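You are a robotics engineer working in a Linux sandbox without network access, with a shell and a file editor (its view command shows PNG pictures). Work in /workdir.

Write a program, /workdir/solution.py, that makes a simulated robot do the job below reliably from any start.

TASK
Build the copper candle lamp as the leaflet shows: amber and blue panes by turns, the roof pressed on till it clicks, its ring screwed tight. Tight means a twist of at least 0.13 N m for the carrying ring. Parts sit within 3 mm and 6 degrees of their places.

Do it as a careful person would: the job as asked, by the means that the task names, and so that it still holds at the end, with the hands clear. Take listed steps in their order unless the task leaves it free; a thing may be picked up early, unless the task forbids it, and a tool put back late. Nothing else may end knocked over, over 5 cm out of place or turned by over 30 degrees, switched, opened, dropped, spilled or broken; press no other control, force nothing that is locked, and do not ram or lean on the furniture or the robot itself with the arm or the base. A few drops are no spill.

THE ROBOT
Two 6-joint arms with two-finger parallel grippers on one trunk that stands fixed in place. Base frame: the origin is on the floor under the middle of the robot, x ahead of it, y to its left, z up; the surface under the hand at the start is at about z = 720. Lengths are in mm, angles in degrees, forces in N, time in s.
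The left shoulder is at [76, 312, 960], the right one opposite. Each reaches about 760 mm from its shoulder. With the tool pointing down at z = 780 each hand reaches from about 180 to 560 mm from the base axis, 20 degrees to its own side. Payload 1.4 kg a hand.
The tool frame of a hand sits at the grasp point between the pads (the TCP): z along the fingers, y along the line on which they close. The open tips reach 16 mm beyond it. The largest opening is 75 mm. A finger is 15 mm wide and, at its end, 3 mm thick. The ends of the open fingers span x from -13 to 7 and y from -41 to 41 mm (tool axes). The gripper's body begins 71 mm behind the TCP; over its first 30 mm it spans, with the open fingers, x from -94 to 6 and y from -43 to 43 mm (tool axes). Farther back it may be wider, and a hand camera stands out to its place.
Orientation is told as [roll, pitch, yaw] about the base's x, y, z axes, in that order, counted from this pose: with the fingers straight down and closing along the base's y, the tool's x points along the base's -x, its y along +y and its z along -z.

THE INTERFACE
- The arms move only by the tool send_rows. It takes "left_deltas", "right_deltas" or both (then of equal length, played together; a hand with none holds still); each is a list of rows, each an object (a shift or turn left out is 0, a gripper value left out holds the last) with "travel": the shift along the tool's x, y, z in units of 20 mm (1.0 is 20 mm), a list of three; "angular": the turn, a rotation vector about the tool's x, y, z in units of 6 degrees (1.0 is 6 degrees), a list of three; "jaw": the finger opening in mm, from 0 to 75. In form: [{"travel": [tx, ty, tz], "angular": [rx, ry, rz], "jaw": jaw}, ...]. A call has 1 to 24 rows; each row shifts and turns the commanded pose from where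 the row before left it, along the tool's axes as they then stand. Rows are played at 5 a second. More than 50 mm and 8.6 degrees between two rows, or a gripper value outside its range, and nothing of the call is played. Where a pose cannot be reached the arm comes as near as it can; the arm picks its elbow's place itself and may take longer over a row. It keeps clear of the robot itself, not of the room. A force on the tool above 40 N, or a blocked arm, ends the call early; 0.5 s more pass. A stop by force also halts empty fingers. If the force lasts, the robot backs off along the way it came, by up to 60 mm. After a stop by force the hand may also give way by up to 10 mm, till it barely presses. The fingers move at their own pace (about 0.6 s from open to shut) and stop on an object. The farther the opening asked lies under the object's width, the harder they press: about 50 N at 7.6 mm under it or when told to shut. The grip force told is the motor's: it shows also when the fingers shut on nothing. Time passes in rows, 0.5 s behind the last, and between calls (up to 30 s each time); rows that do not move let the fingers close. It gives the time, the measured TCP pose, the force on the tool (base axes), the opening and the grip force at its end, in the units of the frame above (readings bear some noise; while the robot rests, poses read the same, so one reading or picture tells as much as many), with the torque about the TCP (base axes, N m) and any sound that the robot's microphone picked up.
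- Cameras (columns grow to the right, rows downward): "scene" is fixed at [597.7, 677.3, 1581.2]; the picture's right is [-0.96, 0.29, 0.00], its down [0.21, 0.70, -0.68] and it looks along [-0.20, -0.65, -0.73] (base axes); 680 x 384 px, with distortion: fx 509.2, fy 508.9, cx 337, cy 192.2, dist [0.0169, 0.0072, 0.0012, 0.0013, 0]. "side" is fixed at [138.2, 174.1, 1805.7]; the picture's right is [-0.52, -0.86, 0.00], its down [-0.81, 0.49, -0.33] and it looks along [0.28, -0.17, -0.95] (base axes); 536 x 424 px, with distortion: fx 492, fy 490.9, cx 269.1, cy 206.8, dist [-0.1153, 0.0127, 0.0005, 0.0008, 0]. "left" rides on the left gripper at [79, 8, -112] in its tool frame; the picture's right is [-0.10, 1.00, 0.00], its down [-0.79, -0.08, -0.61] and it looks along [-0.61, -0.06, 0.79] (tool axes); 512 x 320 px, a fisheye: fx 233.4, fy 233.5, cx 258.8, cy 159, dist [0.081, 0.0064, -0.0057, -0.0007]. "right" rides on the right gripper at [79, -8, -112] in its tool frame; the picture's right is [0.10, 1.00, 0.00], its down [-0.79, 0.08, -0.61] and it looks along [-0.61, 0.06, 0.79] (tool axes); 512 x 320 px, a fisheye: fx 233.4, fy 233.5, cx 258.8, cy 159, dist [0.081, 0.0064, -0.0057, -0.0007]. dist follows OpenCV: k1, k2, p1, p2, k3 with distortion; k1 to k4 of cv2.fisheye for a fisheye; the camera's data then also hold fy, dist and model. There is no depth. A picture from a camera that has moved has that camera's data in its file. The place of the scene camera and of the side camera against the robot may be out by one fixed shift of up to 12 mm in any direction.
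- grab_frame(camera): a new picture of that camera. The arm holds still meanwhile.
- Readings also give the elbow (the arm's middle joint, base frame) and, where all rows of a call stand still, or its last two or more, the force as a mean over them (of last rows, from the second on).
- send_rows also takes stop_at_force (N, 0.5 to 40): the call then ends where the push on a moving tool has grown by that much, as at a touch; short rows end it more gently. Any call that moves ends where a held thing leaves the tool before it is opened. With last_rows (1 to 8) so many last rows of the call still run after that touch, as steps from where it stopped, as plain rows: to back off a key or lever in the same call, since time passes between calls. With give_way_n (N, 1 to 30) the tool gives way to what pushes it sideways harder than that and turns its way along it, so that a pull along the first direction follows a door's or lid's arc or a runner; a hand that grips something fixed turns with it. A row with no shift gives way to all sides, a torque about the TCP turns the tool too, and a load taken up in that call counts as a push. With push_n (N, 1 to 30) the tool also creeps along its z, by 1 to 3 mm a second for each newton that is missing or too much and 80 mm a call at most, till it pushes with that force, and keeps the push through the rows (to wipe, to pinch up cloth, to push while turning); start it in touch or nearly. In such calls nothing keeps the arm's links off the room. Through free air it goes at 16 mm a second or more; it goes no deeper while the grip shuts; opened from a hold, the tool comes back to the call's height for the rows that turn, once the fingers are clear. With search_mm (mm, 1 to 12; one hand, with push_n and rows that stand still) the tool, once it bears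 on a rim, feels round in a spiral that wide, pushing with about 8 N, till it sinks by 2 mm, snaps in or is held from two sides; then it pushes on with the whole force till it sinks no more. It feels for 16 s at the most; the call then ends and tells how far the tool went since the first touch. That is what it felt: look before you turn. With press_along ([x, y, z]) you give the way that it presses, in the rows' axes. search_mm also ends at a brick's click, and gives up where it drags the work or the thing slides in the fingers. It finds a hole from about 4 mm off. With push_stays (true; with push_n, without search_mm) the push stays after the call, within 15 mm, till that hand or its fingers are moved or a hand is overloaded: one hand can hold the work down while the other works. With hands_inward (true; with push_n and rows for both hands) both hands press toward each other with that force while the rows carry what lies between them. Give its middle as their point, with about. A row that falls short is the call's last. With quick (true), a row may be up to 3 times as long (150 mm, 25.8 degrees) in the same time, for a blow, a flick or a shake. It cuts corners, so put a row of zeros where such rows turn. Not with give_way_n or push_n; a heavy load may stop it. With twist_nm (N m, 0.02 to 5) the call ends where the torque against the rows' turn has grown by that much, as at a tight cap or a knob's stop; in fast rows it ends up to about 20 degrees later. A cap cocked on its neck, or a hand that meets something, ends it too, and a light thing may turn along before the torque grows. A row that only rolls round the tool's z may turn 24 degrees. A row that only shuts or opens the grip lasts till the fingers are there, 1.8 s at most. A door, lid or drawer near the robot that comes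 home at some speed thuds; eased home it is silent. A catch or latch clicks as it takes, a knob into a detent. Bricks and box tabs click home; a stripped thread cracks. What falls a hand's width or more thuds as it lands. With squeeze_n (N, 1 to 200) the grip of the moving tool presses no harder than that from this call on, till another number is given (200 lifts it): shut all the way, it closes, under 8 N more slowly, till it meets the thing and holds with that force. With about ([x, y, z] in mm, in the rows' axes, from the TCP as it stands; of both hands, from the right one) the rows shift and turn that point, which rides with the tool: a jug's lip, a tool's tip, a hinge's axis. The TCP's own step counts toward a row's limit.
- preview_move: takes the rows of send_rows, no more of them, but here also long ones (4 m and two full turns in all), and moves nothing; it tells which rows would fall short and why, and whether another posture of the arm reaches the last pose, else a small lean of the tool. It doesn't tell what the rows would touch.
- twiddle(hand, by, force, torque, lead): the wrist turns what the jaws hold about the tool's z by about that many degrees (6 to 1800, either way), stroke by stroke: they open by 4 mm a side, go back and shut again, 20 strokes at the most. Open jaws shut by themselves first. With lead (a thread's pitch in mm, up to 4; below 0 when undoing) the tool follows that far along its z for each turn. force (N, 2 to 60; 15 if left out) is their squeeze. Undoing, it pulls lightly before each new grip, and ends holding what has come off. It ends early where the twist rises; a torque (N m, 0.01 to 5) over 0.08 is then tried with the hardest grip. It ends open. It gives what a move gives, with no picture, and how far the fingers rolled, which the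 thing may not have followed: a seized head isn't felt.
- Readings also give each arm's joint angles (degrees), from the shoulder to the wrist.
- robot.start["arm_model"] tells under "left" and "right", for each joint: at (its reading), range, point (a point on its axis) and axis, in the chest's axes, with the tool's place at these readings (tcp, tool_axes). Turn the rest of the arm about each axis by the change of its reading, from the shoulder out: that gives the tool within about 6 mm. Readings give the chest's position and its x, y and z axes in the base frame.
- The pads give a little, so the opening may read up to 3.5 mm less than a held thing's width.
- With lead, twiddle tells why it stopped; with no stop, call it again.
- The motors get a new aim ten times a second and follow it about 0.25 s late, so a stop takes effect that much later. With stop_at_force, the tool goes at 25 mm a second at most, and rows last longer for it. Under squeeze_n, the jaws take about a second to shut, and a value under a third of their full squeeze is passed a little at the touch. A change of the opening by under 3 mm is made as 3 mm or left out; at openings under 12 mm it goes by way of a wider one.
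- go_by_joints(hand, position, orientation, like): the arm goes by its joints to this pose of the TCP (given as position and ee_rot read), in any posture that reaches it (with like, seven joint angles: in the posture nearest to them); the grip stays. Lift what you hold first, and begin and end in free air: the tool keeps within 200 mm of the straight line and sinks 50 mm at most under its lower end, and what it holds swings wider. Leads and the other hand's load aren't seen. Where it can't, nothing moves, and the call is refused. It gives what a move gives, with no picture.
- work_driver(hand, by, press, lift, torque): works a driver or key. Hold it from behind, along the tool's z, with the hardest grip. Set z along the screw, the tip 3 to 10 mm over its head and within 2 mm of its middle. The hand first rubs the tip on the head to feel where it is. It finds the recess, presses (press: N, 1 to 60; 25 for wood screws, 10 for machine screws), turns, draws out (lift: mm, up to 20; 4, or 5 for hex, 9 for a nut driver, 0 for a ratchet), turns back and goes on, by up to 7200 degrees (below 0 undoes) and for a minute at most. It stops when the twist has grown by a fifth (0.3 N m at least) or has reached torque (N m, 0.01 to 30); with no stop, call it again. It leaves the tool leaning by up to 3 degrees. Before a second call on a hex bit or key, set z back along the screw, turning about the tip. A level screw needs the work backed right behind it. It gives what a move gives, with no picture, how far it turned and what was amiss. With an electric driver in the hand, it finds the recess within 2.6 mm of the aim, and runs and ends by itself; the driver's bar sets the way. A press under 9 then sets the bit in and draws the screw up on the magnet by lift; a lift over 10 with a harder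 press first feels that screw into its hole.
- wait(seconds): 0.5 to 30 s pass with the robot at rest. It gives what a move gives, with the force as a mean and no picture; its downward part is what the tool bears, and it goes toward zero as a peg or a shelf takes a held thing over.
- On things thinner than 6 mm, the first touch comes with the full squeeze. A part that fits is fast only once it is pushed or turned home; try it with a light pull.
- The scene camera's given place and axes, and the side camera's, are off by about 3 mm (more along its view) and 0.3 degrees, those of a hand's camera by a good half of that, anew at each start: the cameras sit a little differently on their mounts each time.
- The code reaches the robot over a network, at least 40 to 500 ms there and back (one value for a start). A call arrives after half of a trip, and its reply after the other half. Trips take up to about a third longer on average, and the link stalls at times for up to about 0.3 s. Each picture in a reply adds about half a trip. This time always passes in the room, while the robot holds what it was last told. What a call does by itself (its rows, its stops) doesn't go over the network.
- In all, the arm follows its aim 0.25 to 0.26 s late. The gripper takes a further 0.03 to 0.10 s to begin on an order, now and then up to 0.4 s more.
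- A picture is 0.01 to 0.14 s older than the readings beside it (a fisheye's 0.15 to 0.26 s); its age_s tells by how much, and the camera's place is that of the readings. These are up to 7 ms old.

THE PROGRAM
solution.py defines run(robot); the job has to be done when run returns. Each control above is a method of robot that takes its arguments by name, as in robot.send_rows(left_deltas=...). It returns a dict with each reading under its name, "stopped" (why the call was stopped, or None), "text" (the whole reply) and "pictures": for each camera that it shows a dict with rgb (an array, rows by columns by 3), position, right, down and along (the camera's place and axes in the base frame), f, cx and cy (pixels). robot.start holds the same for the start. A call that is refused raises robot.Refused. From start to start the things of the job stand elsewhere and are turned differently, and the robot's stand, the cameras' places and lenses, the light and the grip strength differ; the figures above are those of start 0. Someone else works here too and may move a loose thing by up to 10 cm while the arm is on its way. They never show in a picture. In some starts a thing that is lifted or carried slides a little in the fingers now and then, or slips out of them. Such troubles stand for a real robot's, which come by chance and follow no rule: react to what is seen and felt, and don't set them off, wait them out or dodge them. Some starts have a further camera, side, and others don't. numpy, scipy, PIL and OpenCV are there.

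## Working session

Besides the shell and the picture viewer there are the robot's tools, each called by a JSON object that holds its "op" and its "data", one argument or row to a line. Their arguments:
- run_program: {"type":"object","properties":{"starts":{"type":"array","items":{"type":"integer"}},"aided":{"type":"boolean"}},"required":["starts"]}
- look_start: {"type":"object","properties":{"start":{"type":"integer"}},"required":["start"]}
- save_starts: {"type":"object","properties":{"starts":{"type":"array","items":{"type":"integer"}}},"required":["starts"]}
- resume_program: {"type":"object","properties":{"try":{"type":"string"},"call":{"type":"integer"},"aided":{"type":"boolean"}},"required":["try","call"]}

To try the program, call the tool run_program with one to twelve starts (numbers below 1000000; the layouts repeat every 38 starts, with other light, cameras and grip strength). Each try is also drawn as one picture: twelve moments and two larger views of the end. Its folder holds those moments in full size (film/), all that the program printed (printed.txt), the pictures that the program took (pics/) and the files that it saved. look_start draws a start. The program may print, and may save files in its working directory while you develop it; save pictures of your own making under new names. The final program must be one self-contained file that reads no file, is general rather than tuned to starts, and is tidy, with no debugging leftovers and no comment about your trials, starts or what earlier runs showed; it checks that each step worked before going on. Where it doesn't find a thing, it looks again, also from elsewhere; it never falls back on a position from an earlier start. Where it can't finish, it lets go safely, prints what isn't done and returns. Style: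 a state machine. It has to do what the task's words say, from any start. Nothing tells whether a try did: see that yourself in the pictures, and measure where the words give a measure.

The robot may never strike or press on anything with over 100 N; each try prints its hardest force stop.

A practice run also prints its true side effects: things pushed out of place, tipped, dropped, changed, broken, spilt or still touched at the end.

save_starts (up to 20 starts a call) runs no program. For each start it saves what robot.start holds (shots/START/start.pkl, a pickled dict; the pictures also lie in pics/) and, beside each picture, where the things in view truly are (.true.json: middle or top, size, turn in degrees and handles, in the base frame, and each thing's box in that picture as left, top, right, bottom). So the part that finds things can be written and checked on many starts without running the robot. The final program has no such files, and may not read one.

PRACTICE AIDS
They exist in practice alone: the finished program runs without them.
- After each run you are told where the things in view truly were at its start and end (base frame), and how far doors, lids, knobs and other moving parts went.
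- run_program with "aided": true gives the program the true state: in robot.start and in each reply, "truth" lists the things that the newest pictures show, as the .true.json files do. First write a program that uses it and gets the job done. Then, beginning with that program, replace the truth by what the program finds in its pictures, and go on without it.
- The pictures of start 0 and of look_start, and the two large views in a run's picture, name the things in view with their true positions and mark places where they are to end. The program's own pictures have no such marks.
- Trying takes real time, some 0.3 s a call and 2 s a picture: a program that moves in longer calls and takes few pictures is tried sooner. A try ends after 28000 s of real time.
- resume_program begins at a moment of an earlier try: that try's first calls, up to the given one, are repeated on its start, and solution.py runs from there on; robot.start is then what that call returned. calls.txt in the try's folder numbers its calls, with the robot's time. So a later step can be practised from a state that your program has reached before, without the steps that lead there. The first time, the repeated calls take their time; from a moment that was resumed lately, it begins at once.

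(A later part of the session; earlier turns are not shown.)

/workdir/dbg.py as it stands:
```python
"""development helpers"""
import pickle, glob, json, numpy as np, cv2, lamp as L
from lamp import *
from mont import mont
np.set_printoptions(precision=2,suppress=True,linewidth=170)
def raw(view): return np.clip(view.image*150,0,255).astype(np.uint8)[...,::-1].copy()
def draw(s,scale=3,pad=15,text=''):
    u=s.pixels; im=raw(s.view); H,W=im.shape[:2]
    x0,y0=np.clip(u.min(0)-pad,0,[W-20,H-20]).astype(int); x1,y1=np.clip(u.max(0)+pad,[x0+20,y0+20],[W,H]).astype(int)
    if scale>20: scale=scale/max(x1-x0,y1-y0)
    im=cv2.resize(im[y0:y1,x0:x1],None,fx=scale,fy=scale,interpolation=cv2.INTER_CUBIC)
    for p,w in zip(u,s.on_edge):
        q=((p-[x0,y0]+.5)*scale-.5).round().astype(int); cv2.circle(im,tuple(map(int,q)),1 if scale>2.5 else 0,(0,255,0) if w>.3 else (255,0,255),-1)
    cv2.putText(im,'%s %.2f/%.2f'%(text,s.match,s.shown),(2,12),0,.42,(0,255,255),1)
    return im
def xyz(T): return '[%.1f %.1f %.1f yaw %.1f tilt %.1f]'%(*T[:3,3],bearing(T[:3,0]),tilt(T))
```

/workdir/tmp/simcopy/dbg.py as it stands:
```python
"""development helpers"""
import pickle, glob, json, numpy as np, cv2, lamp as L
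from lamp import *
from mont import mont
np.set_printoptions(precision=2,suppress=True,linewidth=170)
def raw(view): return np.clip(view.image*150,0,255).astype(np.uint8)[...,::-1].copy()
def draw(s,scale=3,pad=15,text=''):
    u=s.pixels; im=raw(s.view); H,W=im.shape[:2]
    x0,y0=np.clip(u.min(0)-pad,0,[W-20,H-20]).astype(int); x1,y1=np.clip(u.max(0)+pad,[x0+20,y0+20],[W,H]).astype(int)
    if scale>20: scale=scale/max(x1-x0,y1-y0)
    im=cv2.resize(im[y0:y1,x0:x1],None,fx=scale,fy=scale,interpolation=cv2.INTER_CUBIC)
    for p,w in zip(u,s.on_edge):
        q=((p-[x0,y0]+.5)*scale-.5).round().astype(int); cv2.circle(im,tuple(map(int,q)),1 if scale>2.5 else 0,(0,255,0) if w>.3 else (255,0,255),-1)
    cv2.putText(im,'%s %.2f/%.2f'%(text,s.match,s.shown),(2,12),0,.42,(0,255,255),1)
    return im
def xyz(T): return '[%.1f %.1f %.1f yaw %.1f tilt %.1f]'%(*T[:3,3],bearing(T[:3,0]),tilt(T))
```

{"op": "run_program", "data": {
  "starts": [127,123,128]
}}

```text
start 127: the program ran to its end; ended at 808 s after 567 calls; force stops 0; side effects: none; picture: runs/054_start127/film.png
truly, at the start (base frame, mm): copper frame middle [322.0, -3.0, 780.0], turned -118.0 degrees; candle holder middle [399.0, -228.0, 743.0], turned 95.0 degrees; short candle middle [410.0, 147.0, 750.0], turned -34.0 degrees; amber pane middle [429.0, 335.0, 777.0], turned -101.0 degrees; blue pane middle [413.0, 251.0, 777.0], turned -101.0 degrees; amber pane middle [462.0, 242.0, 777.0], turned -101.0 degrees; blue pane middle [478.0, 326.0, 777.0], turned -101.0 degrees; amber pane middle [527.0, 317.0, 777.0], turned -101.0 degrees; blue pane middle [511.0, 232.0, 777.0], turned -101.0 degrees; copper roof middle [527.0, -86.0, 765.0], turned -94.0 degrees; carrying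 ring middle [385.0, -146.0, 728.0], turned -77.0 degrees; button peg middle [390.0, 640.0, 748.0], turned 180.0 degrees; button peg middle [440.0, 640.0, 748.0], turned 180.0 degrees; cedar rail middle [495.0, 640.0, 801.0], turned -90.0 degrees; rail rack middle [475.0, 640.0, 733.0], turned -90.0 degrees; cedar rail middle [555.0, 640.0, 801.0], turned -90.0 degrees
truly, at the end (base frame, mm): copper frame middle [328.0, -3.0, 780.0], turned -134.0 degrees; candle holder middle [329.0, -3.0, 756.0], turned 37.0 degrees; short candle middle [329.0, -2.0, 791.0], turned -64.0 degrees; amber pane middle [380.0, 13.0, 789.0], turned -73.0 degrees; blue pane middle [276.0, -19.0, 789.0], turned -74.0 degrees; amber pane middle [316.0, -56.0, 789.0], turned 166.0 degrees; blue pane middle [340.0, 50.0, 789.0], turned 167.0 degrees; amber pane middle [289.0, 34.0, 789.0], turned -133.0 degrees; blue pane middle [368.0, -40.0, 789.0], turned -133.0 degrees; copper roof middle [328.0, -3.0, 877.0], turned -74.0 degrees; carrying ring middle [328.0, -3.0, 940.0], turned -44.0 degrees; pane rack middle [470.0, 284.0, 732.0], turned -101.0 degrees; button peg middle [390.0, 640.0, 748.0], turned 180.0 degrees; cedar rail middle [495.0, 640.0, 801.0], turned -90.0 degrees; button peg middle [440.0, 640.0, 748.0], turned 180.0 degrees; cedar rail middle [555.0, 640.0, 801.0], turned -90.0 degrees

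start 123: the program ran to its end; ended at 780 s after 537 calls; force stops 0; side effects: none; picture: runs/054_start123/film.png
truly, at the start (base frame, mm): copper frame middle [491.0, 27.0, 780.0], turned 49.0 degrees; candle holder middle [448.0, -167.0, 743.0], turned -89.0 degrees; short candle middle [324.0, 113.0, 750.0], turned 92.0 degrees; amber pane middle [494.0, 362.0, 777.0], turned -106.0 degrees; blue pane middle [470.0, 279.0, 777.0], turned -106.0 degrees; amber pane middle [519.0, 266.0, 777.0], turned -106.0 degrees; blue pane middle [542.0, 348.0, 777.0], turned -106.0 degrees; amber pane middle [590.0, 335.0, 777.0], turned -106.0 degrees; blue pane middle [567.0, 252.0, 777.0], turned -106.0 degrees; copper roof middle [575.0, -180.0, 765.0], turned -90.0 degrees; carrying ring middle [379.0, -215.0, 728.0], turned -80.0 degrees; button peg middle [440.0, 540.0, 748.0], turned 180.0 degrees; button peg middle [490.0, 540.0, 748.0], turned 180.0 degrees; cedar rail middle [545.0, 540.0, 801.0], turned -90.0 degrees; drilled stile middle [390.0, 800.0, 738.0], turned -90.0 degrees; rail rack middle [525.0, 540.0, 733.0], turned -90.0 degrees
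truly, at the end (base frame, mm): copper frame middle [400.0, 69.0, 780.0], turned 38.0 degrees; candle holder middle [400.0, 69.0, 756.0], turned -66.0 degrees; short candle middle [400.0, 69.0, 791.0], turned 103.0 degrees; amber pane middle [420.0, 118.0, 789.0], turned 158.0 degrees; blue pane middle [379.0, 18.0, 789.0], turned 158.0 degrees; amber pane middle [346.0, 61.0, 789.0], turned -82.0 degrees; blue pane middle [366.0, 111.0, 789.0], turned -142.0 degrees; amber pane middle [433.0, 26.0, 789.0], turned -142.0 degrees; blue pane middle [453.0, 76.0, 789.0], turned -82.0 degrees; copper roof middle [400.0, 69.0, 877.0], turned -22.0 degrees; carrying ring middle [400.0, 69.0, 940.0], turned -22.0 degrees; button peg middle [440.0, 540.0, 748.0], turned 180.0 degrees; button peg middle [490.0, 540.0, 748.0], turned 180.0 degrees; cedar rail middle [545.0, 540.0, 801.0], turned -90.0 degrees; pane rack middle [530.0, 307.0, 732.0], turned -106.0 degrees; rail rack middle [525.0, 540.0, 733.0], turned -90.0 degrees

start 128: the program ran to its end; ended at 801 s after 561 calls; force stops 0; side effects: none; picture: runs/054_start128/film.png
truly, at the start (base frame, mm): copper frame middle [481.0, 19.0, 780.0], turned -93.0 degrees; candle holder middle [603.0, -29.0, 743.0], turned -63.0 degrees; short candle middle [347.0, -34.0, 750.0], turned -76.0 degrees; amber pane middle [460.0, 316.0, 777.0], turned -82.0 degrees; blue pane middle [472.0, 231.0, 777.0], turned -82.0 degrees; amber pane middle [521.0, 237.0, 777.0], turned -82.0 degrees; blue pane middle [509.0, 323.0, 777.0], turned -82.0 degrees; amber pane middle [559.0, 329.0, 777.0], turned -82.0 degrees; blue pane middle [571.0, 244.0, 777.0], turned -82.0 degrees; copper roof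 middle [543.0, -229.0, 765.0], turned -90.0 degrees; carrying ring middle [380.0, -198.0, 728.0], turned -36.0 degrees; button peg middle [440.0, 540.0, 748.0], turned 180.0 degrees; button peg middle [490.0, 540.0, 748.0], turned 180.0 degrees; cedar rail middle [545.0, 540.0, 801.0], turned -90.0 degrees; rail rack middle [525.0, 540.0, 733.0], turned -90.0 degrees; drilled stile middle [390.0, 800.0, 738.0], turned -90.0 degrees
truly, at the end (base frame, mm): copper frame middle [396.0, 57.0, 780.0], turned -83.0 degrees; candle holder middle [396.0, 57.0, 756.0], turned -67.0 degrees; short candle middle [396.0, 57.0, 791.0], turned -77.0 degrees; amber pane middle [375.0, 8.0, 789.0], turned 157.0 degrees; blue pane middle [343.0, 51.0, 789.0], turned -83.0 degrees; amber pane middle [363.0, 100.0, 789.0], turned -143.0 degrees; blue pane middle [417.0, 107.0, 789.0], turned 157.0 degrees; amber pane middle [450.0, 64.0, 789.0], turned -83.0 degrees; blue pane middle [429.0, 14.0, 789.0], turned -143.0 degrees; copper roof middle [396.0, 57.0, 877.0], turned -23.0 degrees; carrying ring middle [396.0, 57.0, 940.0], turned -22.0 degrees; button peg middle [440.0, 540.0, 748.0], turned 180.0 degrees; button peg middle [490.0, 540.0, 748.0], turned 180.0 degrees; pane rack middle [515.0, 280.0, 732.0], turned -82.0 degrees; cedar rail middle [545.0, 540.0, 801.0], turned -90.0 degrees; rail rack middle [525.0, 540.0, 733.0], turned -90.0 degrees
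```

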